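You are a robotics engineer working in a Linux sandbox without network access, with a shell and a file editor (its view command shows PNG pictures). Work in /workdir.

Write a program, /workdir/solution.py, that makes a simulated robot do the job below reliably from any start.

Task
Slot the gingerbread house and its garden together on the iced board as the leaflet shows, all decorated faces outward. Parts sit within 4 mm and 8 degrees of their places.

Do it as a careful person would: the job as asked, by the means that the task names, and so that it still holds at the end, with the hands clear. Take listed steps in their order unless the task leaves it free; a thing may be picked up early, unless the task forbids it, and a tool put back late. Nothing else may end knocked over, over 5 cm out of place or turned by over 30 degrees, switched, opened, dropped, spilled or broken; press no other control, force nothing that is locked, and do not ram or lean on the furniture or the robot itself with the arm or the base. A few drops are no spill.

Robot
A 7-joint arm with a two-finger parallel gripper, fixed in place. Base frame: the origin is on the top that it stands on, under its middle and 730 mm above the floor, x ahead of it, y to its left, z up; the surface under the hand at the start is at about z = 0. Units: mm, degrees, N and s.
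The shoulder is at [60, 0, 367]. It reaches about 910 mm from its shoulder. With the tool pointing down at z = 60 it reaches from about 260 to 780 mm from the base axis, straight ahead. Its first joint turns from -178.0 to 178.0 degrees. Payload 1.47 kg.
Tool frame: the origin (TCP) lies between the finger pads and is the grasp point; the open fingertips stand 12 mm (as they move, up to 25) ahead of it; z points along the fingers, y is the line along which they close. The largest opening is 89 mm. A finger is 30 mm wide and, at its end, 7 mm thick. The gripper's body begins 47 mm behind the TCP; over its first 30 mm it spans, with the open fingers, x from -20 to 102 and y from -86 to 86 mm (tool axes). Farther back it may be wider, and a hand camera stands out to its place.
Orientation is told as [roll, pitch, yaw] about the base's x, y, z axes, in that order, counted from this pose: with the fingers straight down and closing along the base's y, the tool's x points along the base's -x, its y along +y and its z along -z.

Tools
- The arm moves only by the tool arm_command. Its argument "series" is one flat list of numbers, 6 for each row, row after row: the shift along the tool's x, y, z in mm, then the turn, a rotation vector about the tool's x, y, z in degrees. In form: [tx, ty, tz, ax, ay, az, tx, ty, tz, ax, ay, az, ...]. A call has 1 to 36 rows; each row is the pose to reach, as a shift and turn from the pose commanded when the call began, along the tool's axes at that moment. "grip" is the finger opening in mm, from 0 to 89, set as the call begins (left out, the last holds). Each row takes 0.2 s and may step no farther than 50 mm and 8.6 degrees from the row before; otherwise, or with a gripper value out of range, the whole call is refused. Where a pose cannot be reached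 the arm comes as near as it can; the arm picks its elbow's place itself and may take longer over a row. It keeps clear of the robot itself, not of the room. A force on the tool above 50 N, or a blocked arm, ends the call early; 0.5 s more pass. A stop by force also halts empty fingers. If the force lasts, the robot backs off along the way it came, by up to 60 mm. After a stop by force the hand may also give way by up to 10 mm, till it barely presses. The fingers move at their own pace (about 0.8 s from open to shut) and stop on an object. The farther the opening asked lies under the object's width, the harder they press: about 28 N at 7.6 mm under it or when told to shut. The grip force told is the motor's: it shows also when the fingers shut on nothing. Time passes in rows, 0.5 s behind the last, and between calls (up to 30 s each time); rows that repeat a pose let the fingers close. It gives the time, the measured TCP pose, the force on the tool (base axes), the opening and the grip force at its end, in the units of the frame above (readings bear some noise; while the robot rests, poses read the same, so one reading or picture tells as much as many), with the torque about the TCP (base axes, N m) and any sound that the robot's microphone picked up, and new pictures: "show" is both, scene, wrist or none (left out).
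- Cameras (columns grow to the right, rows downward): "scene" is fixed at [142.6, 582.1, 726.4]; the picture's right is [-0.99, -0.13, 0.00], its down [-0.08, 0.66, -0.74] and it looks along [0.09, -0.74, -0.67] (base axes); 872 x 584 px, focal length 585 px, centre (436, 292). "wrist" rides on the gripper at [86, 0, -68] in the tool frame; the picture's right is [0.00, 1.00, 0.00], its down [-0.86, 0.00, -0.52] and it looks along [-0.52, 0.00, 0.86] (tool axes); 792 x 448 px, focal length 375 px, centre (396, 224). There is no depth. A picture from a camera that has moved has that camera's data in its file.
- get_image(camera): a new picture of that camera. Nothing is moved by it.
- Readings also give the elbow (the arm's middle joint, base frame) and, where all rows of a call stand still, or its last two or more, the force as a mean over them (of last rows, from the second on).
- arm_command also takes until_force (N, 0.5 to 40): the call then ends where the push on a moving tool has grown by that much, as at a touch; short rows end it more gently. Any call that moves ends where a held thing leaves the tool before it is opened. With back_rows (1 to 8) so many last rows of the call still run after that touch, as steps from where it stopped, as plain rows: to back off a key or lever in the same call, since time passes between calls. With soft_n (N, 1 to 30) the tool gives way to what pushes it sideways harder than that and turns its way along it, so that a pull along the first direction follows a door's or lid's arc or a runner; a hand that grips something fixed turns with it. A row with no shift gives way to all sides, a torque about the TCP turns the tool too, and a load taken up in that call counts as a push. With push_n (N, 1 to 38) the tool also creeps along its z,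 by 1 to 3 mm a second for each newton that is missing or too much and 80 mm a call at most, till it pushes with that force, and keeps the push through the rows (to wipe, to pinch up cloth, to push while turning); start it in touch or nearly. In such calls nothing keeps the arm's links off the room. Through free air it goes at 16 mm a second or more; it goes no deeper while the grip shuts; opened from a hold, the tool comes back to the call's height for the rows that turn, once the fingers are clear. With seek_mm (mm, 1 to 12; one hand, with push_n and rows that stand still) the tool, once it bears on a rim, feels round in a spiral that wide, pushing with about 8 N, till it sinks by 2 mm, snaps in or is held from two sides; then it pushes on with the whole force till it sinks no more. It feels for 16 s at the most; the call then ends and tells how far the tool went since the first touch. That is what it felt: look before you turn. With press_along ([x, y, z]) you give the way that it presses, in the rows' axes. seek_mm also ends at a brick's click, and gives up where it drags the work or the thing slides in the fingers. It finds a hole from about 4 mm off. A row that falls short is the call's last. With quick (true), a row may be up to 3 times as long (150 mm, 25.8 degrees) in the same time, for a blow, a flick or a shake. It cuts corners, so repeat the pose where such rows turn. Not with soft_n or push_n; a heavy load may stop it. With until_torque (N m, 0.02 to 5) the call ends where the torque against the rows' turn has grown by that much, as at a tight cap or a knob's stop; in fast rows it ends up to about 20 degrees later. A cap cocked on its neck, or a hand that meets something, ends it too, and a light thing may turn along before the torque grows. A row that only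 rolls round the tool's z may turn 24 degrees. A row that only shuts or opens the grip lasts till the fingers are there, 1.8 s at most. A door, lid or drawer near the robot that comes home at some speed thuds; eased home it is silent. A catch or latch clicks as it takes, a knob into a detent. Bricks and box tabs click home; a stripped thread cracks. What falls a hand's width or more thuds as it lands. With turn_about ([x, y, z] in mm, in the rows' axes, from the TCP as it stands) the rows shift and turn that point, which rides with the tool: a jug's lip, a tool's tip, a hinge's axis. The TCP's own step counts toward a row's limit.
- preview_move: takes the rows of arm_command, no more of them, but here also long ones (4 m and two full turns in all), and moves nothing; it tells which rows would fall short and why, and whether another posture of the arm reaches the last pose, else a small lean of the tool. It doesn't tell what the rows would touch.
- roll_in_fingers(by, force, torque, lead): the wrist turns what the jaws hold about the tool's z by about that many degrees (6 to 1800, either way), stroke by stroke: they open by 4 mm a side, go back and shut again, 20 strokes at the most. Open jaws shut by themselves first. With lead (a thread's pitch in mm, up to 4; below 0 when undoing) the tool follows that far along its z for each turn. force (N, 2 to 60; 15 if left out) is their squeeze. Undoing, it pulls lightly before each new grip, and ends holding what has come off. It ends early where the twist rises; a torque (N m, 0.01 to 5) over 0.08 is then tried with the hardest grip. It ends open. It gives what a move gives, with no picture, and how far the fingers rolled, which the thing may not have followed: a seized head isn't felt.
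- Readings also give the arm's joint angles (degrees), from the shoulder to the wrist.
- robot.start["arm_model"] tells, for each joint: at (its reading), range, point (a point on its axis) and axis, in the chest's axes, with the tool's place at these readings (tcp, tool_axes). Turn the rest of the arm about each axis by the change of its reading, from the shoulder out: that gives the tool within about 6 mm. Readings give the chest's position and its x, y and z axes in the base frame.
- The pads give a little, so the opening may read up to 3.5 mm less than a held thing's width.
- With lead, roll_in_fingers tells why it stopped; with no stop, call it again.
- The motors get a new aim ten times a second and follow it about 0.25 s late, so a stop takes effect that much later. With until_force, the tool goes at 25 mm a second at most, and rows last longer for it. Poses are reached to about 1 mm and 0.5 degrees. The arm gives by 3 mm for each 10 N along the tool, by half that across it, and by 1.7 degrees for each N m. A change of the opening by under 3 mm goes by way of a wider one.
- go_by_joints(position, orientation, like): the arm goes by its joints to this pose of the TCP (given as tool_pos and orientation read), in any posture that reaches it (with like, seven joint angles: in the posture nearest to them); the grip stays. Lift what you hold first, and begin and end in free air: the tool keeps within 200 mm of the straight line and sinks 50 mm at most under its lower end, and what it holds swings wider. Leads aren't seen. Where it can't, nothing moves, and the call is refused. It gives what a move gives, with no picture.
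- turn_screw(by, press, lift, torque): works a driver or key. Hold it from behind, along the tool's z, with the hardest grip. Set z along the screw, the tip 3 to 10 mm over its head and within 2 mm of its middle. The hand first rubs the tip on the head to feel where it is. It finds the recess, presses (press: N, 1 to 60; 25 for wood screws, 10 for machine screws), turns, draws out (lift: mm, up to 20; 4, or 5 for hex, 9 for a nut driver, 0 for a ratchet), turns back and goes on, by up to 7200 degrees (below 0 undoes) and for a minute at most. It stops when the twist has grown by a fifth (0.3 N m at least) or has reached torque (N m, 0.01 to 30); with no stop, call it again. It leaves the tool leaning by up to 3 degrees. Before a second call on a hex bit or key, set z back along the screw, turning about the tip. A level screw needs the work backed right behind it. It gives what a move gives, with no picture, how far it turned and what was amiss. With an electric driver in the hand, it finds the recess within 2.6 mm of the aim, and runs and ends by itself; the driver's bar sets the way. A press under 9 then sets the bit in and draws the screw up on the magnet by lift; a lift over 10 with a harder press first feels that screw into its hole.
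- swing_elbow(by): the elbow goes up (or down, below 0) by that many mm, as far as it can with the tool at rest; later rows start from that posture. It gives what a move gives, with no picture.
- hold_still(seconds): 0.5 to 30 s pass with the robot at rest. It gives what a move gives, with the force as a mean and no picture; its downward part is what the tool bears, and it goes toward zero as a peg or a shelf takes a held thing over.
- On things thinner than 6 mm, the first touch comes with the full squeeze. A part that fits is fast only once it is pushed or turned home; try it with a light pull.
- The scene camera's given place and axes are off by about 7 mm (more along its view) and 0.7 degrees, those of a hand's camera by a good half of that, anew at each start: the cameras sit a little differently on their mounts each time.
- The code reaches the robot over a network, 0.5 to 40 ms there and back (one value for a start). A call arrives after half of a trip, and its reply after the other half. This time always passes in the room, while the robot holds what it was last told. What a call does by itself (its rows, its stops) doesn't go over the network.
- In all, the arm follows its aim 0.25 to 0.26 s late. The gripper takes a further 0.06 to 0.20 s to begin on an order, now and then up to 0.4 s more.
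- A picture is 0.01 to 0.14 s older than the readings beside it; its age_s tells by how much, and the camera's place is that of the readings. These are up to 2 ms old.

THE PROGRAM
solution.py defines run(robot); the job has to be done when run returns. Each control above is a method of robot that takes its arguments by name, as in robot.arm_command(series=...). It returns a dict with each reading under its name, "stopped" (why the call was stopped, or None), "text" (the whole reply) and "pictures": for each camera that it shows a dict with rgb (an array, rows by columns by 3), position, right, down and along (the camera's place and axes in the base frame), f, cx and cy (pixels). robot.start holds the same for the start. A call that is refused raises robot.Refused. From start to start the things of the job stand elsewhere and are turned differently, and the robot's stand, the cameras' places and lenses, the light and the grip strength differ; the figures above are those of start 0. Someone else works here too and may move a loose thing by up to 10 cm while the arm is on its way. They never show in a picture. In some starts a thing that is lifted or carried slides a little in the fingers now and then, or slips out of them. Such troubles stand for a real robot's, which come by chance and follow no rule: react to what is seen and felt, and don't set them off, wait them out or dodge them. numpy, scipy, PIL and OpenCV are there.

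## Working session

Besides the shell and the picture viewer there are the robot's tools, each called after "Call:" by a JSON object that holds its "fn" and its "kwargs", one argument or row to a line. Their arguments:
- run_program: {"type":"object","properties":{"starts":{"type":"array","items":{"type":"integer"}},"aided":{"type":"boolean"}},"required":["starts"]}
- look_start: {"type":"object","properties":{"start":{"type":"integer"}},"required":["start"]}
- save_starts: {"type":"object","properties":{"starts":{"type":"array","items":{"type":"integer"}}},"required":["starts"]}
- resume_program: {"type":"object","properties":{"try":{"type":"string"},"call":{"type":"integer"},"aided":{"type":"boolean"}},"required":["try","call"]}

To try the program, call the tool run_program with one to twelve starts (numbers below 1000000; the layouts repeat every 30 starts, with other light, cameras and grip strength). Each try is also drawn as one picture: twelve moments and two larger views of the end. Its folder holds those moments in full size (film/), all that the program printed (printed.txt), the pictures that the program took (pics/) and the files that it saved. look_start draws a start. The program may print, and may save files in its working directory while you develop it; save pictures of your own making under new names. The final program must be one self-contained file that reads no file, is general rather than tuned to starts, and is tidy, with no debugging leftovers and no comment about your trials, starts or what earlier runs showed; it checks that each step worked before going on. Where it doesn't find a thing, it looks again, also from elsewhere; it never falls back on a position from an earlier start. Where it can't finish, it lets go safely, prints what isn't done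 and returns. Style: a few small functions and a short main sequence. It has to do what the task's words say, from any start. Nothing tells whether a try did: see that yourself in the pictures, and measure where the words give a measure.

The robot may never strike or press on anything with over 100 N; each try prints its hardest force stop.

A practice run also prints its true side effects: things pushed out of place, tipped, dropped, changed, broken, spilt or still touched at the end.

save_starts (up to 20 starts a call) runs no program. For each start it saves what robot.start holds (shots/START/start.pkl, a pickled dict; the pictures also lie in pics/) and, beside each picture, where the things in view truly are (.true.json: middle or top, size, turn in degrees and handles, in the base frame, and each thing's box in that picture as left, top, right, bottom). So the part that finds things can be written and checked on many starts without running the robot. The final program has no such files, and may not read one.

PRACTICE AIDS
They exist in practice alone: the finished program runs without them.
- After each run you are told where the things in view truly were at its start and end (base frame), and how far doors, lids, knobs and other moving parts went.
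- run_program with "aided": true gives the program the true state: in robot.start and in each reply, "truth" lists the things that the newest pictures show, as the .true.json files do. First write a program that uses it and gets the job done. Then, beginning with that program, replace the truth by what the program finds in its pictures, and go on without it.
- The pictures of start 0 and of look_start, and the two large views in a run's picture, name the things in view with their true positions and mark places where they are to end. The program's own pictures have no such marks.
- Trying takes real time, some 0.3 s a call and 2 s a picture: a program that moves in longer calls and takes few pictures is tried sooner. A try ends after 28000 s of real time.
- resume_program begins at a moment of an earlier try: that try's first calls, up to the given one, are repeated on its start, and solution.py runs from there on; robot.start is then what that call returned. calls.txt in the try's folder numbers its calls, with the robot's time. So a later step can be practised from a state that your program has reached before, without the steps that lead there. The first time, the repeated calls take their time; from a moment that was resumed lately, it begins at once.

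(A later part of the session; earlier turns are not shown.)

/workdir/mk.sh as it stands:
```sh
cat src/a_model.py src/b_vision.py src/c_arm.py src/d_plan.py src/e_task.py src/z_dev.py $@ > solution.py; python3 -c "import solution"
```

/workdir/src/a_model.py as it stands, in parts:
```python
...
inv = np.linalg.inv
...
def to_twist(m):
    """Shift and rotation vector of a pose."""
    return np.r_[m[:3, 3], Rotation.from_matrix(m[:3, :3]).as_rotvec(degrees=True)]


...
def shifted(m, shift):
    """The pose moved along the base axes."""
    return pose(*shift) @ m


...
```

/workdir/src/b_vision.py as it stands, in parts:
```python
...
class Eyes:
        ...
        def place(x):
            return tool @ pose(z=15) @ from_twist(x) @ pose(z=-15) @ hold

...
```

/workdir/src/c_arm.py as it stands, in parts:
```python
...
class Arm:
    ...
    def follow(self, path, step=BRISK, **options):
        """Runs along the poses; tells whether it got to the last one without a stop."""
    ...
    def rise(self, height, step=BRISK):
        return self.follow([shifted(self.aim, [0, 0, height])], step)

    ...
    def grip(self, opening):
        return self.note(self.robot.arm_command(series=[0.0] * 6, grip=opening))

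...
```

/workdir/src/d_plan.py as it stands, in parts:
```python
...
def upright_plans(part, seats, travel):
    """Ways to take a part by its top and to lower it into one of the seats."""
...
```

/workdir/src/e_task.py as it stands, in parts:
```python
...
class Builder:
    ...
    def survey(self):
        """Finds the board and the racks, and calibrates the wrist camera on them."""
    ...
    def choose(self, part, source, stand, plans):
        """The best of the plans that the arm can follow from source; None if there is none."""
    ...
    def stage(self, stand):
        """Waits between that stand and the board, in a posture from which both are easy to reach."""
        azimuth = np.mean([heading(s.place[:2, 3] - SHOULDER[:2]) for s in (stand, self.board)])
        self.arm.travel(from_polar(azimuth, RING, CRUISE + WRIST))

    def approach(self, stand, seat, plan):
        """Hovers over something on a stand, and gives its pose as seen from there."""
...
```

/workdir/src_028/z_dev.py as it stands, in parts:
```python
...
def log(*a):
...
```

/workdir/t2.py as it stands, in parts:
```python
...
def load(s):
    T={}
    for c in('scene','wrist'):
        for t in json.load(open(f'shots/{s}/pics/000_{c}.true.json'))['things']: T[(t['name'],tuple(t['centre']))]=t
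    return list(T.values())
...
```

```bash
cd /workdir && cat src/b_vision.py; cat src/x_grip.py; cat f.sh; ls; ls runs 2>/dev/null | tail -20
```

```text
# ---------------------------------------------------------------- seeing

def finger(side, opening):
    outline = np.array([(-2, 28), (10, 28), (11, 18), (18, 17), (22, -12), (45, -30), (-2, -30)])
    return Solid(UNKNOWN, (outline + [opening / 2, 0]) * [side, 1], 36, pose(yaw=90))


def drooped(hold, angle):
    """A part's pose in the tool frame after it has turned about the pinch."""
    return pose(z=15, pitch=-angle) @ pose(z=-15) @ hold


def sample(image, pixels, outside=np.nan, how=cv2.INTER_LINEAR):
    """The image at a two-dimensional array of pixels."""
    return cv2.remap(image, pixels.astype(np.float32), None, how, borderValue=outside)


class View:
    """A picture, reduced to its warmth: low on icing and racks, higher on wood, highest on biscuit."""
    FINE = 3

    def __init__(self, picture, hidden=()):
        self.rgb = np.asarray(picture["rgb"], np.float32)
        red, green, blue = np.log(self.rgb + 6).transpose(2, 0, 1)
        self.warmth = red - blue + 3 * np.maximum(green - red - 0.15, 0)
        self.brightness = green
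        self.camera = np.eye(4)
        self.camera[:3] = np.transpose([picture[k] for k in ("right", "down", "along", "position")])
        self.focal, self.centre = picture["f"], np.array([picture["cx"], picture["cy"]]) - 0.5
        self.hidden = list(hidden)

    def project(self, points, place, mount):
        seen = apply(inv(self.camera @ mount) @ place, points)
        return self.centre + self.focal * seen[..., :2] / np.maximum(seen[..., 2:], 5)

    def render(self, solids, mount):
        """The class that each pixel would show, on a finer grid; solids are (solid, place, floor)."""
        image = np.full(np.array(self.warmth.shape) * self.FINE, WOOD, np.uint8)
        for solid, place, floor in sorted([*solids, *self.hidden], key=lambda s: s[0].kind):
            faces = np.maximum(apply(place, solid.faces), [-np.inf, -np.inf, floor])
            near, far = np.round(self.project(faces, np.eye(4), mount) * self.FINE * 8).astype(np.int32)
            sides = np.stack([near, far, np.roll(far, 1, 0), np.roll(near, 1, 0)], axis=1)
            for polygon in (near, far, *sides):
                cv2.fillPoly(image, [polygon], solid.kind, shift=3)
        return image

    def classes(self, image, pixels):
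        return sample(image, pixels * self.FINE, UNKNOWN, cv2.INTER_NEAREST)

    def match(self, solids, place, image, mount, reach):
        """Finds the silhouette of the solids within so many pixels of where it is expected.

        Gives the points (in the frame of place), the normals and the pixels where they were found,
        and how many were looked for.
        """
        points, tangents, kinds = [], [], []
        for solid, at, floor in solids:
            clear = apply(at, solid.points)[:, 2] > floor + 2
            points.append(apply(inv(place) @ at, solid.points[clear]))
            tangents.append(solid.tangents[clear] @ (inv(place) @ at)[:3, :3].T)
            kinds.append(np.full(clear.sum(), solid.kind))
        points, tangents, kinds = map(np.concatenate, (points, tangents, kinds))
        pixels = self.project(points, place, mount)
        normals = (self.project(points + tangents, place, mount) - pixels) @ [[0, 1], [-1, 0]]
        normals /= norm(normals, axis=1, keepdims=True) + 1e-9
        steps = np.array([-3, -0.5, 0.5, 3])[:, None]
        a, b, c, d = self.classes(image, pixels[:, None] + normals[:, None] * steps).T.astype(int)
        edge = (a == b) & (c == d) & (b != c) & (np.maximum(b, c) < UNKNOWN) & ((b == kinds) | (c == kinds))
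        points, pixels, normals = points[edge], pixels[edge], (normals * np.sign(c - b)[:, None])[edge]
        if not edge.any():
            return points, normals, pixels, 0
        steps = np.arange(-reach - 1.5, reach + 1.6, 0.5)
        profile = sample(self.warmth, pixels[:, None] + normals[:, None] * steps[:, None])
        rise = np.nan_to_num(profile[:, 6:] - profile[:, :-6]) * (1 - 0.4 * (steps[3:-3] / reach) ** 2)
        pixels = pixels + normals * steps[3 + rise.argmax(axis=1), None]
        offset = self.halfway(pixels, normals)
        found = (rise.max(axis=1) > 0.2) & (abs(offset) < 1.5)
        return points[found], normals[found], (pixels + normals * offset[:, None])[found], len(found)

    def halfway(self, pixels, normals):
        """How far along each normal the colour is halfway between that of the two sides."""
        steps = np.linspace(-3, 3, 13)
        colours = sample(self.rgb, pixels[:, None] + normals[:, None] * steps[:, None], [np.nan] * 3)
        first, last = colours[:, :2].mean(axis=1), colours[:, -2:].mean(axis=1)
        shares = np.einsum("nkc,nc->nk", colours[:, 2:-2] - first[:, None], last - first)
        shares /= ((last - first) ** 2).sum(axis=1, keepdims=True) + 1
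        return (0.5 - np.clip(shares, 0, 1)).sum(axis=1) * 0.5


def solids_on(stand, parts):
    """What a stand and its parts add to a picture, as View.render takes it."""
    return ([(solid, stand.place, -np.inf) for solid in stand.slabs]
            + [(p.solid, stand.place @ p.seat, stand.top) for p in parts if p.stand is stand])


def probes(stand, parts):
    """Points on and around a stand, by what they should show and by their height."""
    rim = stand.slabs[-1].points[::12, :2]
    inward = np.sign(rim) * (abs(rim) > abs(rim).max(axis=0) - 8)
    found = {("raised", stand.top): [rim - 7 * inward, rim * 0.6], ("table", 5): [rim + 16 * inward]}
    for x, y, yaw, length in stand.slots:
        along = np.outer(np.arange(4 - length / 2, length / 2, 6), [1, 0, 0])
        found.setdefault(("slot", stand.top), []).append(apply(pose(x, y, yaw=yaw), along)[:, :2])
    for part in (p for p in parts if p.stand is stand):
        points = apply(part.seat, part.solid.points[::2] * [0.7, 0, 1])
        for level in (40, 70, 100, 130):
            found.setdefault(("biscuit", level), []).append(points[abs(points[:, 2] - level) < 6, :2])
    return {key: np.vstack(points) for key, points in found.items()}


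class Eyes:
    """Finds the stands in wrist pictures, and learns how that camera sits on its mount."""
    CELL = 5.0
    GRID = np.mgrid[-150:850:CELL, -900:900:CELL].transpose(1, 2, 0)

    def __init__(self, stands, parts):
        self.stands, self.parts = stands, parts
        self.mount = np.eye(4)
        self.wood = None

    def scenery(self):
        return [s for stand in self.stands if stand.place is not None for s in solids_on(stand, self.parts)]

    def from_above(self, view, image, height):
        """An image that goes with the view, laid out on the grid at that height."""
        pixels = view.project(np.insert(self.GRID, 2, height, axis=2), np.eye(4), self.mount)
        return np.where(view.classes(view.render([], self.mount), pixels) == UNKNOWN, np.nan, sample(image, pixels))

    def evidence(self, views, kind, height):
        """A map of the table: above 0 where the views show that kind of thing, below where they don't."""
        maps = []
        for view in views:
            grey, biscuit = view.warmth < self.wood - 0.27, view.warmth > self.wood + 0.3
            dark = cv2.morphologyEx(view.brightness, cv2.MORPH_BLACKHAT, np.ones((25, 25))) > 0.3
            image = {"raised": 2.0 * (grey | biscuit) - 1, "table": 1 - 2.0 * grey - biscuit,
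                     "slot": 2.0 * dark - 1, "biscuit": 2.0 * biscuit - 1}[kind]
            maps.append(self.from_above(view, image.astype(np.float32), height))
        return np.nansum(maps, axis=0) / np.maximum(np.isfinite(maps).sum(axis=0), 1)

    def candidates(self, views, stand):
        """The three places that suit the stand best, with their scores; near its last place, if it has one."""
        points = probes(stand, self.parts)
        maps = {key: np.pad(self.evidence(views, *key), 50).astype(np.float32) for key in points}
        rows, columns = self.GRID.shape[:2]
        yaws, allowed = np.arange(0, 360, 4), True
        if stand.place is not None:
            yaws = heading(stand.place[:, 0]) + np.arange(-60, 61, 4)
            allowed = norm(self.GRID - stand.place[:2, 3], axis=2) < 170
        ranked = []
        for yaw in yaws:
            score = np.where(allowed, np.zeros((rows, columns)), -np.inf)
            for key, group in points.items():
                cells = np.round(group @ pose(yaw=yaw)[:2, :2].T / self.CELL).astype(int) + 50
                count = sum(len(others) for (kind, _), others in points.items() if kind == key[0])
                score += sum(maps[key][i:i + rows, j:j + columns] for i, j in cells) / count
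            ranked.append((score.max(), pose(*self.GRID.reshape(-1, 2)[score.argmax()], yaw=yaw)))
        best = []
        for score, place in sorted(ranked, key=lambda entry: -entry[0]):
            if all(norm(to_twist(inv(other) @ place)) > 20 for _, other in best):
                best.append((score, place))
        return best[:3]

    def search(self, views, stand):
        """Puts the stand where the views show it best."""
        if self.wood is None:
            self.wood = np.nanmedian([self.from_above(v, v.warmth, 0)[50:130] for v in views])
        results = []
        for score, stand.place in self.candidates(views, stand):
            self.fit(views, [stand], (12, 6))
            results.append((score + 3 * self.agreement(views, stand, within=3), stand.place))
        stand.place = max(results, key=lambda entry: entry[0])[1]

    def fit(self, views, stands, reaches, calibrate=False):
        """Lays the stands' silhouettes onto the views, searching ever closer around them."""
        def unpack(x):
            places = [s.place @ pose(*step[:2], yaw=step[2]) for s, step in zip(stands, x.reshape(-1, 3))]
            return places, self.mount @ from_twist(x[-6:]) if calibrate else self.mount

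        def misses(x):
            places, mount = unpack(x)
            return np.concatenate([((view.project(points, places[i], mount) - found) * normals).sum(axis=1)
                                   for view, i, (points, normals, found, _) in matches]
                                  + [0.1 * x, to_twist(mount) * np.repeat([0.1, 1.0], 3)])

        for reach in reaches:
            images = [view.render(self.scenery(), self.mount) for view in views]
            matches = [(view, i, view.match(solids_on(stand, self.parts), stand.place, image, self.mount, reach))
                       for view, image in zip(views, images) for i, stand in enumerate(stands)]
            result = least_squares(misses, np.zeros(3 * len(stands) + 6 * calibrate), loss="cauchy",
                                   f_scale=reach / 5, max_nfev=15)
            places, self.mount = unpack(result.x)
            for stand, place in zip(stands, places):
                stand.place = place

    def agreement(self, views, stand, solids=None, within=1.5):
        """The share of a stand's silhouette, or of that of some solids on it, that the views show."""
        hits = sought = 0
        for view in views:
            points, normals, found, count = view.match(solids or solids_on(stand, self.parts), stand.place,
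                                                       view.render(self.scenery(), self.mount), self.mount, 4)
            hits += (norm(view.project(points, stand.place, self.mount) - found, axis=1) < within).sum()
            sought += count
        return hits / max(sought, 20)

    def fit_held(self, view, part, tool, hold):
        """The pose in the tool frame at which the view shows a held part, and the share of its silhouette found."""
        def place(x):
            return tool @ pose(z=15) @ from_twist(x) @ pose(z=-15) @ hold

        def misses(x):
            return np.r_[((view.project(points, place(x), self.mount) - found) * normals).sum(axis=1),
                         x * [0.1, 0.3, 0.1, 0.5, 0.1, 0.5]]

        slide = np.zeros(6)
        for reach in (10, 5, 2.5):
            solids = [(part.solid, place(slide), -np.inf)]
            image = view.render(self.scenery() + solids, self.mount)
            points, normals, found, count = view.match(solids, place(slide), image, self.mount, reach)
            slide = least_squares(misses, slide, loss="cauchy", f_scale=reach / 5, max_nfev=15).x
        return inv(tool) @ place(slide), (abs(misses(slide)[:-6]) < 1).sum() / max(count, 20)

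    def droop(self, view, tool, hold):
        """By how much a held roof has turned about the pinch, going by where its top edge ends in the view."""
        angles = np.arange(25, -25, -0.1)
        corner = [(75 * np.sign(inv(hold)[0, 3]), y, 100) for y in (-2, -1, 0, 1, 2)]
        pixels = view.project([apply(drooped(hold, angle), corner) for angle in angles], tool, self.mount)
        colours = np.log(sample(view.rgb, pixels, [np.nan] * 3) + 20).mean(axis=1)
        steps = np.nan_to_num(norm(colours[10:] - colours[:-10], axis=1))
        first = np.argmax(steps > 0.2)
        return angles[first + steps[first:first + 15].argmax() + 5] if steps.max() > 0.2 else 0.0

def _run(robot):
    b=Builder(robot); arm=b.arm; D=[]; shut=arm.grip(0)['grip_force']; log('shut',shut); arm.grip(89)
    b.survey(); rng=np.random.default_rng(int(abs(robot.start['joint angles'][0])*100))
    def G(x,z,phi): return pose(x,0,z,pitch=phi)@pose(z=FINGERTIP)@FINGERS_DOWN
    try:
      for idx,g in ((5,G(68,45,27)),(6,G(65,50,27))):
        part=b.parts[idx]; stand=part.stand
        arm.grip(OPEN)
        arm.travel(shifted(stand.place@part.seat@g,[0,0,100]),CRUISE); b.sight(stand)
        t=stand.place@part.seat@g; arm.move(shifted(t,[0,0,70]))
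        if arm.move(t,8,until_force=4):
            arm.settle(t)
            for k in range(100):
                off=(0,0)
                if k%5==0:
                    off=(rng.uniform(-.7,.7),rng.uniform(-.4,.4)); arm.move(t@pose(y=off[0],yaw=off[1]),grip=15.); r0=arm.reply; pre=15
                else: pre=rng.uniform(11,15); r0=arm.grip(pre)
                ask=rng.uniform(3.6,4.7); r1=arm.grip(ask); crash='crash' in r1['text']
                D.append(dict(name=part.name,k=k,off=off,pre=pre,ask=ask,w0=r0['grip_width'],w=r1['grip_width'],f=r1['grip_force'],crash=crash,shut=shut))
                if crash: break
        arm.grip(OPEN); arm.move(shifted(arm.at,[0,0,100]),20)
    finally: pickle.dump(D,open('grip.pkl','wb')); log('n',len(D),'shut',shut)
sed -E 's/([0-9]\.[0-9])[0-9]/\1/g; s/ +/ /g; s/-0\.0\b/0/g; s/\.0\b//g' | awk '/PREVIEW/{n++; if(n>1)next} !/PREVIEW/{n=0} /feel/{k++; f=f" "$(NF-1); if(k==1)h=$1" "$2" "$3; l=$0; next} k{sub(/.*feel/,"",l); print h" feel x"k":"f" last"l; k=0; f=""} {print} END{if(k)print h" feel x"k":"f}' | cut -c1-${1:-190}
dev.py
f.sh
g1.py
g2.py
g3.py
g4.py
g5.py
head0.py
head1.py
kin.py
lay.py
lay2.py
lg.sh
lib0.py
mk.sh
pics
rd.py
res.py
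runs
sheet.py
shots
solution.py
src
src_028
src_old
start0
t1.py
t10.py
t11.py
t12.py
t13.py
t14.py
t15.py
t16.py
t17.py
t18.py
t19.py
t2.py
t20.py
t21.py
t22.py
t23.py
t3.py
t4.py
t5.py
t6.py
t7.py
t8.py
t9.py
v
v1.py
028_start19
028_start26
028_start9
029_start0
029_start16
029_start17
029_start19
029_start26
029_start9
030_start14
031_start0
031_start1
032_start30
032_start37
032_start39
032_start43
032_start44
032_start49
032_start51
032_start55
```

```bash
cd /workdir && ls runs/032_start55; grep -n -B4 -A4 "crash" runs/032_start55/log.txt | cut -c1-400 | head -40; cat g5.py | head -40
```

```text
calls.txt
film
film.png
log.txt
looks.pkl
pics
printed.txt
solution.py
states.pkl
22- 115.8 c88 #15 right wall plan 0 lean [-0.00 0.00]
23- 124.1 c94 #16   sight large rack 0.82 [-0.58 -0.14 -0.05]
24- 124.1 c94 #16   there true[0.1 -0.2 0.5] yaw -0 tilt 0 0.94
25- 129.2 c97 #16   pinch 9.2/0.1 9.3/0.0 8.5/0.0 8.7/0.1 8.0/0.8 8.1/0.5
26: 141.1 c109 #16   HEARD heard: crash
27- 142.1 c109 #16   pinch 0.6/0.0
28- 151.7 c117 #16 right wall plan 0 lean [-0.00 0.00]
29- 159.5 c123 #17   sight large rack 0.72 [-0.18 -0.22 -0.09]
30- 159.5 c123 #17   there - 0.55
import pickle, numpy as np, cv2
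D=pickle.load(open('runs/018_start17/grip.pkl','rb'))
D=[d for d in D if d['f']<.5]
for s in (14,137,107): D+=pickle.load(open(f'runs/018_start{s}/grip.pkl','rb'))[:40]
w0,w,ask,pre=(np.array([d[k] for d in D]) for k in ('w0','w','ask','pre'))
m=w0<14
for name,x in (('w0-w',w0-w),('w',w),('w0',w0)):
    P=np.arange(.4,3,.005); r=[abs(np.exp(2j*np.pi*x[m]/p).mean()) for p in P]
    i=np.argsort(r)[::-1][:3]; print(name,P[i],np.round(np.array(r)[i],2))
im=np.full((700,1500,3),255,np.uint8)
for a,b,c in zip(w0,w,ask):
    cv2.circle(im,(int((a-c-2)*110),int(170-(b-c)*100)),2,(0,0,0),-1)
    cv2.circle(im,(int((a-c-2)*110),int(690-(a-b-2)*35)),2,(200,0,0),-1)
cv2.imwrite('v/g5.png',im)
```

```bash
cd /workdir && ls runs/*/grip.pkl; python3 - <<'E'
import pickle,glob,numpy as np
for f in sorted(glob.glob('runs/*/grip.pkl')):
    D=pickle.load(open(f,'rb'))
    if not D: print(f,0); continue
    a=np.array([d['ask'] for d in D]); w=np.array([d['w'] for d in D]); F=np.array([d['f'] for d in D])
    print(f,len(D),'ask %.1f..%.1f'%(a.min(),a.max()),'shut',D[0].get('shut'),'maxF',F.max(),'crash',[(round(d['ask'],2),round(d.get('pre',0),1),d['w'],d['f']) for d in D if d.get('crash')])
E
```

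```text
runs/012_start107/grip.pkl
runs/012_start137/grip.pkl
runs/012_start167/grip.pkl
runs/012_start17/grip.pkl
runs/012_start77/grip.pkl
runs/018_start107/grip.pkl
runs/018_start137/grip.pkl
runs/018_start14/grip.pkl
runs/018_start17/grip.pkl
runs/020_start0/grip.pkl
runs/020_start17/grip.pkl
runs/020_start19/grip.pkl
runs/020_start20/grip.pkl
runs/020_start4/grip.pkl
runs/020_start6/grip.pklTraceback (most recent call last):
  File "<stdin>", line 5, in <module>
TypeError: tuple indices must be integers or slices, not str
```

```bash
cd /workdir && python3 - <<'E'
import pickle,glob,numpy as np
for f in sorted(glob.glob('runs/*/grip.pkl')):
    D=pickle.load(open(f,'rb'))
    if not D: print(f,0); continue
    if not isinstance(D[0],dict): print(f,len(D),D[:3]); continue
    a=np.array([d['ask'] for d in D]); w=np.array([d['w'] for d in D]); F=np.array([d['f'] for d in D])
    print(f,len(D),'ask %.1f..%.1f'%(a.min(),a.max()),'shut',D[0].get('shut'),'maxF',F.max(),'crash',[(round(d['ask'],2),round(d.get('pre',0),1),d['w'],d['f']) for d in D if d.get('crash')])
    for lo in np.arange(3.5,9,.5):
        m=(a>=lo)&(a<lo+.5)
        if m.sum(): print('    ask',lo,m.sum(),'w',np.round(np.percentile(w[m],[0,25,50,75,100]),1),'F',np.round(np.percentile(F[m],[0,25,50,75,100]),1))
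E
```

```text
runs/012_start107/grip.pkl 215 [('shut', 0, 0, 0, 0.0, 22.5, 0, False), ('air', 14.0, 5.5, 14.1, 6.0, 0.1, 0.8999999999999995, False, [-0.1, 0.2, 0.4]), ('air', 14.0, 6.0, 14.0, 5.9, 0.0, 1.1999999999999993, False, [-0.1, 0.4, -0.1])]
runs/012_start137/grip.pkl 215 [('shut', 0, 0, 0, 0.0, 22.4, 0, False), ('air', 14.0, 5.5, 13.9, 6.0, 0.1, 1.1000000000000005, False, [-0.5, -0.3, -0.2]), ('air', 14.0, 6.0, 13.6, 5.8, 0.0, 1.0, False, [0.2, -0.9, 0.6])]
runs/012_start167/grip.pkl 215 [('shut', 0, 0, 0, 0.0, 22.8, 0, False), ('air', 14.0, 5.5, 14.1, 6.1, 0.2, 0.9000000000000004, False, [0.0, -0.1, -0.3]), ('air', 14.0, 6.0, 14.2, 6.0, 0.0, 1.200000000000001, False, [-0.5, 0.7, 0.2])]
runs/012_start17/grip.pkl 215 [('shut', 0, 0, 0, 0.1, 18.5, 0, False), ('air', 14.0, 5.5, 13.8, 6.1, 0.0, 1.0999999999999996, False, [0.3, 0.1, 0.4]), ('air', 14.0, 6.0, 13.9, 6.0, 0.0, 0.9000000000000004, False, [0.6, -0.9, -0.4])]
runs/012_start77/grip.pkl 215 [('shut', 0, 0, 0, 0.1, 22.9, 0, False), ('air', 14.0, 5.5, 14.0, 5.9, 0.0, 0.9000000000000004, False, [0.6, -0.1, -0.3]), ('air', 14.0, 6.0, 14.2, 6.2, 0.0, 0.9000000000000004, False, [0.3, 1.0, -0.8])]
runs/018_start107/grip.pkl 340 ask 4.0..6.6 shut 21.5 maxF 23.0 crash [(4.78, 8.7, 8.4, 21.6), (4.97, 21.0, 7.5, 9.6), (6.14, 10.1, 6.8, 0.1), (4.6, 25.4, 7.7, 22.5)]
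    ask 4.0 83 w [3.6 7.7 7.9 8.1 8.6] F [ 0.  12.9 19.8 22.1 23. ]
    ask 4.5 60 w [3.6 7.8 7.9 8.  8.4] F [ 0.  12.4 14.4 22.2 22.6]
    ask 5.0 68 w [4.4 7.9 8.  8.1 8.4] F [ 0.   9.8 13.2 21.8 22.7]
    ask 5.5 64 w [7.7 7.9 8.  8.1 8.2] F [ 5.8  8.  20.8 21.2 22.7]
    ask 6.0 55 w [6.8 7.9 8.  8.1 8.3] F [ 0.1  5.1  6.1 20.4 22.3]
    ask 6.5 10 w [7.8 7.9 8.  8.  8.2] F [ 3.5  3.9  5.  16.3 20.7]
runs/018_start137/grip.pkl 340 ask 4.0..6.6 shut 22.5 maxF 22.7 crash [(4.77, 9.1, 8.2, 10.0), (5.07, 12.5, 7.4, 6.9), (5.05, 8.9, 0.0, 0.1), (4.72, 21.2, 8.1, 21.8)]
    ask 4.0 73 w [3.5 7.8 8.  8.1 8.4] F [ 0.   9.  10.9 12.4 22.7]
    ask 4.5 73 w [3.6 7.9 8.  8.1 8.3] F [ 0.   8.2  9.  11.5 22.3]
    ask 5.0 57 w [0.  7.7 8.  8.1 8.3] F [ 0.   5.8  6.9  8.2 22.7]
    ask 5.5 73 w [7.7 7.9 8.  8.1 8.4] F [ 3.7  5.5  6.2  6.9 21.7]
    ask 6.0 54 w [7.7 7.9 8.1 8.2 8.4] F [ 3.   4.2  6.   6.8 21.4]
    ask 6.5 10 w [7.7 7.8 7.9 8.  8.1] F [ 2.9  9.4 20.6 21.  21.4]
runs/018_start14/grip.pkl 340 ask 4.0..6.6 shut 15.9 maxF 17.1 crash []
    ask 4.0 70 w [3.  7.8 8.  8.1 8.4] F [ 0.   7.9  8.3  8.7 15.7]
    ask 4.5 84 w [4.1 7.8 8.  8.1 8.4] F [ 0.   7.5  8.3 16.3 17.1]
    ask 5.0 79 w [4.3 7.8 7.9 8.1 8.4] F [ 0.   4.3  5.9  6.6 16.9]
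    ask 5.5 57 w [7.6 7.9 8.  8.1 8.4] F [3.4 4.1 4.5 4.9 6.6]
    ask 6.0 42 w [7.6 7.9 8.  8.1 8.2] F [ 3.4  4.1  4.4  4.9 16.2]
    ask 6.5 8 w [7.7 8.  8.1 8.1 8.2] F [ 3.8  4.3  4.4  7.6 16.2]
runs/018_start17/grip.pkl 340 ask 4.0..6.6 shut 18.5 maxF 17.5 crash [(6.32, 10.0, 8.2, 17.5)]
    ask 4.0 64 w [3.  3.8 4.2 4.6 5.3] F [0.  0.  0.  0.1 0.2]
    ask 4.5 87 w [3.6 4.2 4.8 5.1 8.1] F [0.  0.  0.1 0.1 1.9]
    ask 5.0 65 w [4.  4.7 5.2 5.6 6.2] F [0.  0.  0.1 0.1 0.2]
    ask 5.5 62 w [4.3 5.2 5.6 6.2 6.9] F [0.  0.  0.1 0.1 0.2]
    ask 6.0 52 w [5.1 5.6 6.  6.6 8.2] F [ 0.   0.   0.1  0.1 17.5]
    ask 6.5 10 w [5.3 6.  6.6 7.  7.2] F [0.  0.  0.1 0.1 0.2]
runs/020_start0/grip.pkl 200 ask 3.6..4.7 shut 22.4 maxF 22.6 crash []
    ask 3.5 84 w [2.4 3.7 7.8 8.  8.3] F [ 0.   0.1 12.3 21.5 22.5]
    ask 4.0 75 w [3.  4.2 7.7 8.  8.3] F [ 0.   0.1 12.1 21.8 22.4]
    ask 4.5 41 w [3.4 4.4 5.1 7.9 8.2] F [ 0.   0.1  0.1 21.7 22.6]
runs/020_start17/grip.pkl 114 ask 3.6..4.7 shut 18.5 maxF 19.0 crash [(4.58, 14.0, 8.1, 16.6)]
    ask 3.5 40 w [7.6 7.9 8.  8.1 8.2] F [ 9.4  9.6 10.1 10.5 19. ]
    ask 4.0 56 w [7.6 7.9 8.  8.1 8.3] F [ 8.3  9.7  9.9 17.6 18.8]
    ask 4.5 18 w [7.6 7.9 8.  8.1 8.2] F [ 7.7 11.4 17.6 18.  18.3]
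runs/020_start19/grip.pkl 101 ask 3.6..4.7 shut 22.7 maxF 22.5 crash [(4.26, 15, 8.0, 20.2)]
    ask 3.5 27 w [7.7 7.9 8.  8.1 8.2] F [11.7 12.8 13.2 21.6 22.5]
    ask 4.0 55 w [7.6 7.9 8.  8.1 8.3] F [10.6 12.4 21.7 22.  22.5]
    ask 4.5 19 w [7.8 8.  8.1 8.1 8.2] F [10.6 21.4 21.8 22.2 22.4]
runs/020_start20/grip.pkl 2 ask 3.6..4.4 shut 21.8 maxF 25.7 crash [(4.44, 15, 8.6, 21.7), (3.63, 15, 9.3, 25.7)]
    ask 3.5 1 w [9.3 9.3 9.3 9.3 9.3] F [25.7 25.7 25.7 25.7 25.7]
    ask 4.0 1 w [8.6 8.6 8.6 8.6 8.6] F [21.7 21.7 21.7 21.7 21.7]
runs/020_start4/grip.pkl 4 ask 4.0..4.4 shut 22.5 maxF 12.1 crash [(4.42, 11.8, 0.3, 0.0)]
    ask 3.5 1 w [8.1 8.1 8.1 8.1 8.1] F [12.1 12.1 12.1 12.1 12.1]
    ask 4.0 3 w [0.3 4.1 7.9 8.  8.1] F [ 0.   4.8  9.7 10.8 11.8]
runs/020_start6/grip.pkl 1 ask 4.4..4.4 shut 15.9 maxF 0.0 crash [(4.41, 15, 0.0, 0.0)]
    ask 4.0 1 w [0. 0. 0. 0. 0.] F [0. 0. 0. 0. 0.]
```

```bash
cd /workdir && python3 - <<'E'
import pickle,glob,numpy as np
R=[]
for f in sorted(glob.glob('runs/012*/grip.pkl')):
    D=pickle.load(open(f,'rb'))
    print(f,set(d[0] for d in D))
    R+=[(f[9:18],)+d for d in D if d[0] not in('air','shut')]
import collections
T=collections.defaultdict(list)
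for r in R: T[(round(r[3],1))].append(r)
for k in sorted(T):
    v=T[k]; print(k,len(v),' '.join('%.0f'%r[6] for r in v[:60]))
for r in R[:70]: print(r[1:9])
E
```

```text
runs/012_start107/grip.pkl {'roof biscuit1', 'window gable0', 'shut', 'air', 'wall biscuit1', 'wall biscuit0', 'roof biscuit0', 'door gable0'}
runs/012_start137/grip.pkl {'roof biscuit1', 'window gable0', 'shut', 'air', 'wall biscuit1', 'wall biscuit0', 'roof biscuit0', 'door gable0'}
runs/012_start167/grip.pkl {'roof biscuit1', 'window gable0', 'shut', 'air', 'wall biscuit1', 'door gable0'}
runs/012_start17/grip.pkl {'wall biscuit1', 'shut', 'air'}
runs/012_start77/grip.pkl {'roof biscuit1', 'window gable0', 'shut', 'air', 'wall biscuit1', 'roof biscuit0', 'door gable0'}
4.6 50 22 13 22 22 23 21 23 23 23 23 11 11 11 10 12 11 10 10 10 9 22 18 18 18 18 19 18 18 18 18 8 8 8 9 18 18 18 9 8 18 10 0 0 0 0 0 0 0 0 0
4.8 50 14 0 21 21 21 20 22 21 22 22 22 8 11 11 11 23 22 22 21 10 11 18 18 18 18 18 18 18 19 19 7 18 18 9 18 18 7 18 18 8 0 11 0 0 0 0 0 0 0 0
5.0 50 0 22 14 14 22 23 21 22 10 21 0 22 0 10 22 11 11 8 10 21 1 19 18 18 19 18 18 18 18 18 8 17 7 18 18 18 18 7 18 8 21 0 0 0 0 0 0 0 0 0
5.2 50 9 10 22 9 21 22 22 22 9 22 6 8 21 9 22 7 10 22 6 21 9 11 18 19 18 18 18 18 18 18 6 7 18 7 7 18 7 17 18 18 22 22 9 0 0 0 0 0 0 0
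5.4 50 11 12 21 21 21 22 21 21 21 22 7 6 6 6 22 8 8 7 22 9 18 18 18 18 19 18 18 18 18 18 5 5 5 7 7 5 6 6 17 4 8 0 0 0 0 0 0 0 0 0
5.6 50 9 22 8 11 21 21 21 8 22 21 5 8 6 6 6 5 6 5 6 4 21 9 19 18 18 18 18 19 18 18 7 6 5 7 7 6 6 5 4 4 8 22 8 0 0 0 0 0 0 0
5.8 50 18 9 8 8 7 22 22 21 22 21 5 6 5 6 5 5 6 7 5 7 8 18 18 18 18 18 19 18 18 18 6 17 4 5 4 4 18 6 4 5 8 0 0 0 0 0 0 0 0 0
6.0 50 5 22 21 22 21 21 22 6 22 21 5 7 5 5 5 6 4 5 3 5 6 0 6 5 19 18 18 18 18 18 4 6 5 18 5 17 17 4 17 5 5 6 6 21 0 0 0 0 0 0
6.2 50 6 21 21 21 6 21 21 22 21 6 6 6 6 6 5 5 3 6 4 6 18 18 19 18 18 18 18 18 18 19 5 6 5 18 5 4 5 4 2 5 0 0 0 0 0 0 0 0 0 0
6.4 50 22 5 4 5 6 6 5 6 21 5 4 5 6 5 6 5 4 6 6 5 21 18 18 18 18 19 19 18 18 18 17 17 5 4 3 4 5 4 5 4 3 0 0 0 0 0 0 0 0 0
6.6 50 21 6 5 6 4 4 20 4 21 3 6 6 6 6 6 7 5 4 5 20 6 19 18 18 18 18 19 18 18 18 17 17 5 4 17 16 4 4 4 2 6 0 0 0 0 0 0 0 0 0
6.8 50 5 22 4 5 21 4 4 4 4 4 2 22 21 20 4 4 20 20 3 5 21 5 18 18 19 18 18 18 18 18 4 17 17 4 17 17 4 3 17 4 21 3 0 0 0 0 0 0 0 0
7.0 50 1 1 5 22 22 3 4 1 1 20 1 20 4 2 1 5 3 1 1 2 3 3 18 18 18 18 18 18 18 18 1 17 3 3 1 17 2 0 1 3 2 1 5 0 0 0 0 0 0 0
7.2 50 2 0 4 3 4 1 4 2 4 4 0 0 1 0 0 3 1 1 0 1 18 18 18 18 19 18 18 18 18 18 1 1 1 2 0 3 3 0 1 1 0 0 0 0 0 0 0 0 0 0
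7.4 50 0 1 1 1 4 3 4 4 1 2 2 0 2 4 2 1 1 2 4 0 18 18 19 18 18 18 19 19 18 19 0 3 3 1 1 1 1 1 0 1 0 0 0 0 0 0 0 0 0 0
7.6 50 2 0 0 0 1 1 0 2 0 0 0 0 0 3 1 1 3 3 4 2 18 18 19 18 18 19 18 19 19 18 1 0 2 0 1 2 1 1 3 2 0 0 0 0 0 0 0 0 0 0
7.8 50 0 0 0 0 0 0 3 3 0 0 2 2 0 0 1 0 0 2 0 0 0 0 18 18 18 18 18 18 18 18 1 0 0 0 2 2 0 0 0 0 1 0 0 0 0 0 0 0 0 0
8.0 50 1 0 0 1 0 0 2 0 2 1 0 1 0 0 0 1 1 1 2 0 0 19 18 18 18 18 18 18 19 18 0 0 1 0 1 1 0 0 0 0 0 0 0 0 0 0 0 0 0 0
8.2 50 0 0 0 0 0 0 1 0 0 0 0 1 1 0 2 1 0 1 1 1 0 1 1 1 18 18 18 18 18 19 1 0 0 0 2 1 0 0 0 0 0 0 2 0 0 0 0 0 0 0
('wall biscuit1', 14.0, 6.4, 14.6, 8.1, 21.7, 1.000000000000007, False)
('wall biscuit1', 14.0, 5.2, 13.9, 8.3, 9.0, 0.9000000000000057, False)
('wall biscuit1', 14.0, 8.2, 13.4, 8.6, 0.1, 0.8999999999999915, False)
('wall biscuit1', 14.0, 7.8, 14.5, 8.6, 0.1, 1.0, False)
('wall biscuit1', 14.0, 5.0, 13.7, 4.1, 0.2, 1.5, True)
('roof biscuit1', 14.0, 8.2, 14.4, 8.5, 0.1, 1.2999999999999972, False)
('roof biscuit1', 14.0, 5.6, 14.3, 8.0, 8.7, 0.8999999999999915, False)
('roof biscuit1', 14.0, 7.0, 13.5, 7.9, 1.0, 1.0, False)
('roof biscuit1', 14.0, 6.0, 14.2, 8.1, 5.2, 0.9000000000000057, False)
('roof biscuit1', 14.0, 7.0, 13.5, 8.1, 0.6, 0.9000000000000057, False)
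('roof biscuit1', 14.0, 7.0, 14.0, 7.7, 4.6, 1.0, False)
('roof biscuit1', 14.0, 6.8, 14.0, 8.2, 5.1, 1.5999999999999943, False)
('roof biscuit1', 14.0, 5.8, 13.8, 7.8, 18.4, 0.9000000000000057, False)
('roof biscuit1', 14.0, 8.2, 13.3, 9.2, 0.1, 0.8999999999999915, False)
('roof biscuit1', 14.0, 4.6, 14.1, 8.0, 22.2, 1.0, False)
('roof biscuit1', 14.0, 6.0, 14.2, 8.0, 21.6, 1.2999999999999972, False)
('roof biscuit1', 14.0, 6.0, 14.4, 7.8, 21.2, 0.8999999999999915, False)
('roof biscuit1', 14.0, 6.6, 14.2, 8.2, 21.1, 1.4000000000000057, False)
('roof biscuit1', 14.0, 5.2, 14.5, 7.8, 10.5, 1.9000000000000057, False)
('roof biscuit1', 14.0, 6.8, 13.5, 8.0, 21.6, 1.2999999999999972, False)
('roof biscuit1', 14.0, 8.2, 14.5, 8.6, 0.1, 0.9000000000000057, False)
('roof biscuit1', 14.0, 8.0, 13.6, 7.9, 0.6, 1.0, False)
('roof biscuit1', 14.0, 7.8, 14.3, 7.8, 0.4, 1.1000000000000085, False)
('roof biscuit1', 14.0, 6.0, 14.1, 8.2, 21.6, 0.8999999999999915, False)
('roof biscuit1', 14.0, 4.8, 14.2, 7.8, 13.5, 1.5, False)
('roof biscuit1', 14.0, 5.6, 13.9, 8.1, 22.1, 0.8999999999999915, False)
('roof biscuit1', 14.0, 5.4, 14.4, 8.1, 10.7, 1.5, False)
('roof biscuit1', 14.0, 5.6, 13.5, 8.0, 7.7, 1.5, False)
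('roof biscuit1', 14.0, 5.2, 13.7, 8.1, 21.5, 1.0, False)
('roof biscuit1', 14.0, 4.8, 14.4, 3.9, 0.0, 1.5999999999999943, True)
('door gable0', 14.0, 5.8, 14.3, 7.8, 8.7, 0.9000000000000057, False)
('door gable0', 14.0, 8.0, 13.8, 8.1, 0.2, 1.0, False)
('door gable0', 14.0, 6.4, 13.9, 7.9, 5.1, 1.0999999999999943, False)
('door gable0', 14.0, 7.8, 14.3, 7.6, 0.5, 0.9000000000000057, False)
('door gable0', 14.0, 5.4, 13.9, 8.0, 11.5, 1.8999999999999773, False)
('door gable0', 14.0, 6.6, 13.9, 8.1, 5.6, 1.0, False)
('door gable0', 14.0, 5.6, 14.1, 8.3, 11.3, 1.6000000000000227, False)
('door gable0', 14.0, 5.0, 13.9, 7.9, 22.0, 0.8999999999999773, False)
('door gable0', 14.0, 7.0, 14.1, 7.7, 21.8, 0.9000000000000057, False)
('door gable0', 14.0, 5.8, 14.1, 8.0, 8.5, 1.5, False)
('door gable0', 14.0, 6.2, 13.8, 8.1, 5.6, 0.9000000000000057, False)
('door gable0', 14.0, 5.4, 14.1, 8.0, 21.3, 1.0999999999999943, False)
('door gable0', 14.0, 5.8, 13.8, 8.2, 8.1, 1.5, False)
('door gable0', 14.0, 7.0, 14.0, 8.3, 22.3, 1.0, False)
('door gable0', 14.0, 7.4, 14.1, 7.6, 0.3, 1.0, False)
('door gable0', 14.0, 5.0, 14.0, 7.9, 14.2, 1.5999999999999943, False)
('door gable0', 14.0, 8.2, 14.0, 8.0, 0.4, 1.4000000000000057, False)
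('door gable0', 14.0, 5.0, 14.2, 7.9, 13.5, 1.5999999999999943, False)
('door gable0', 14.0, 7.4, 14.1, 7.9, 1.1, 1.0, False)
('door gable0', 14.0, 5.8, 14.2, 7.8, 7.2, 1.6999999999999886, True)
('window gable0', 14.0, 7.2, 13.6, 8.0, 2.1, 0.9000000000000057, False)
('window gable0', 14.0, 8.0, 14.3, 8.4, 0.0, 1.5, False)
('window gable0', 14.0, 6.6, 14.1, 7.9, 4.9, 0.9000000000000057, False)
('window gable0', 14.0, 7.2, 13.8, 8.0, 0.5, 0.8999999999999773, False)
('window gable0', 14.0, 5.8, 13.9, 8.1, 21.9, 0.9000000000000057, True)
('roof biscuit0', 14.0, 7.6, 13.4, 8.0, 2.1, 0.9000000000000057, False)
('roof biscuit0', 14.0, 4.6, 13.9, 7.8, 13.3, 1.6999999999999886, True)
('wall biscuit0', 14.0, 6.2, 13.2, 8.0, 20.6, 1.1999999999999886, False)
('wall biscuit0', 14.0, 6.0, 13.8, 7.9, 21.1, 0.9000000000000057, False)
('wall biscuit0', 14.0, 6.2, 14.0, 7.9, 20.8, 1.0999999999999943, False)
('wall biscuit0', 14.0, 7.6, 14.1, 8.2, 0.1, 1.0, False)
('wall biscuit0', 14.0, 4.6, 14.5, 8.2, 22.4, 1.200000000000017, False)
('wall biscuit0', 14.0, 7.2, 13.9, 8.1, 3.5, 0.8999999999999773, False)
('wall biscuit0', 14.0, 6.6, 13.7, 7.9, 5.6, 0.9000000000000057, False)
('wall biscuit0', 14.0, 4.8, 13.5, 8.1, 21.3, 1.0, False)
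('wall biscuit0', 14.0, 7.8, 14.1, 8.5, 0.0, 0.9000000000000057, False)
('wall biscuit0', 14.0, 4.6, 14.3, 7.9, 22.3, 0.8999999999999773, False)
('wall biscuit0', 14.0, 7.8, 14.0, 8.4, 0.0, 1.0, False)
('wall biscuit0', 14.0, 4.8, 14.3, 8.0, 21.3, 1.5, False)
('wall biscuit0', 14.0, 5.0, 14.2, 7.8, 22.3, 0.8999999999999773, False)
```

```bash
cd /workdir && python3 g5.py; python3 - <<'E'
import pickle,numpy as np,cv2
im=np.full((900,1500,3),255,np.uint8)
for j,s in enumerate((107,137,14)):
    D=pickle.load(open(f'runs/018_start{s}/grip.pkl','rb'))
    for d in D:
        if d['w']<7.4: continue
        full=d['f']>d['shut']-3
        cv2.circle(im,(int((d['pre']-7)*70),int(j*300+290-(d['ask']-4)*100)),4,(0,0,255) if full else (0,120,0),-1)
print(D[0])
cv2.imwrite('v/g6.png',im)
E
```

```text
w0-w [0.785 0.78  0.79 ] [0.11 0.11 0.11]
w [2.995 2.99  2.985] [0.15 0.14 0.14]
w0 [2.995 2.99  2.985] [0.1 0.1 0.1]
{'name': 'air', 'pre': 10.19705191178478, 'ask': 4.599591147368129, 'w0': 10.1, 'f0': 0.1, 'w': 4.3, 'f': 0.2, 'dt': 0.8999999999999915, 't0': 69.4, 'crash': False, 'shut': 15.9}
```

```bash
cd /workdir && cp -r src src_032 && cat > src/x_pinch.py <<'E'

def _run(robot):
    b=Builder(robot); arm=b.arm; D=[]; shut=arm.grip(0)['grip_force']; log('shut',shut); arm.grip(89)
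    b.survey(); rng=np.random.default_rng(int(abs(robot.start['joint angles'][0])*100))
    try:
      for idx in (0,1,2,3,8,10):
        part=b.parts[idx]; stand=part.stand
        b.stage(stand)
        plan=b.choose(part,stand.place@part.seat,stand,upright_plans(part,[part.seat],12))
        if not plan: continue
        try: b.approach(stand,part.seat,plan)
        except Trouble: continue
        t=stand.place@part.seat@plan.grasp; arm.follow([shifted(t,[0,0,70])])
        if arm.follow([t],5,until_force=3.5):
            for k in range(48):
                if k%8==7: arm.grip(15); arm.follow([t])
                pre=rng.uniform(12,14); r0=arm.grip(pre)
                ask=(7.45,7.35,7.25,7.15)[k%4]; r1=arm.grip(ask); crash='crash' in r1['text']
                D.append(dict(name=part.name,k=k,pre=pre,ask=ask,w0=r0['grip_width'],w=r1['grip_width'],f=r1['grip_force'],crash=crash,shut=shut,dt=r1['clock']-r0['clock'],err=to_twist(inv(t)@arm.at),F=r1['contact_force']))
                if crash: break
        arm.grip(15); arm.rise(100,20)
        if len(D)>=240: break
    finally: pickle.dump(D,open('grip.pkl','wb')); log('n',len(D),'shut',shut,'full',[(d['ask'],d['f'],d['crash']) for d in D if d['f']>7 or d['crash']])
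E
sh mk.sh src/x_pinch.py
```

```text
(no output)
```

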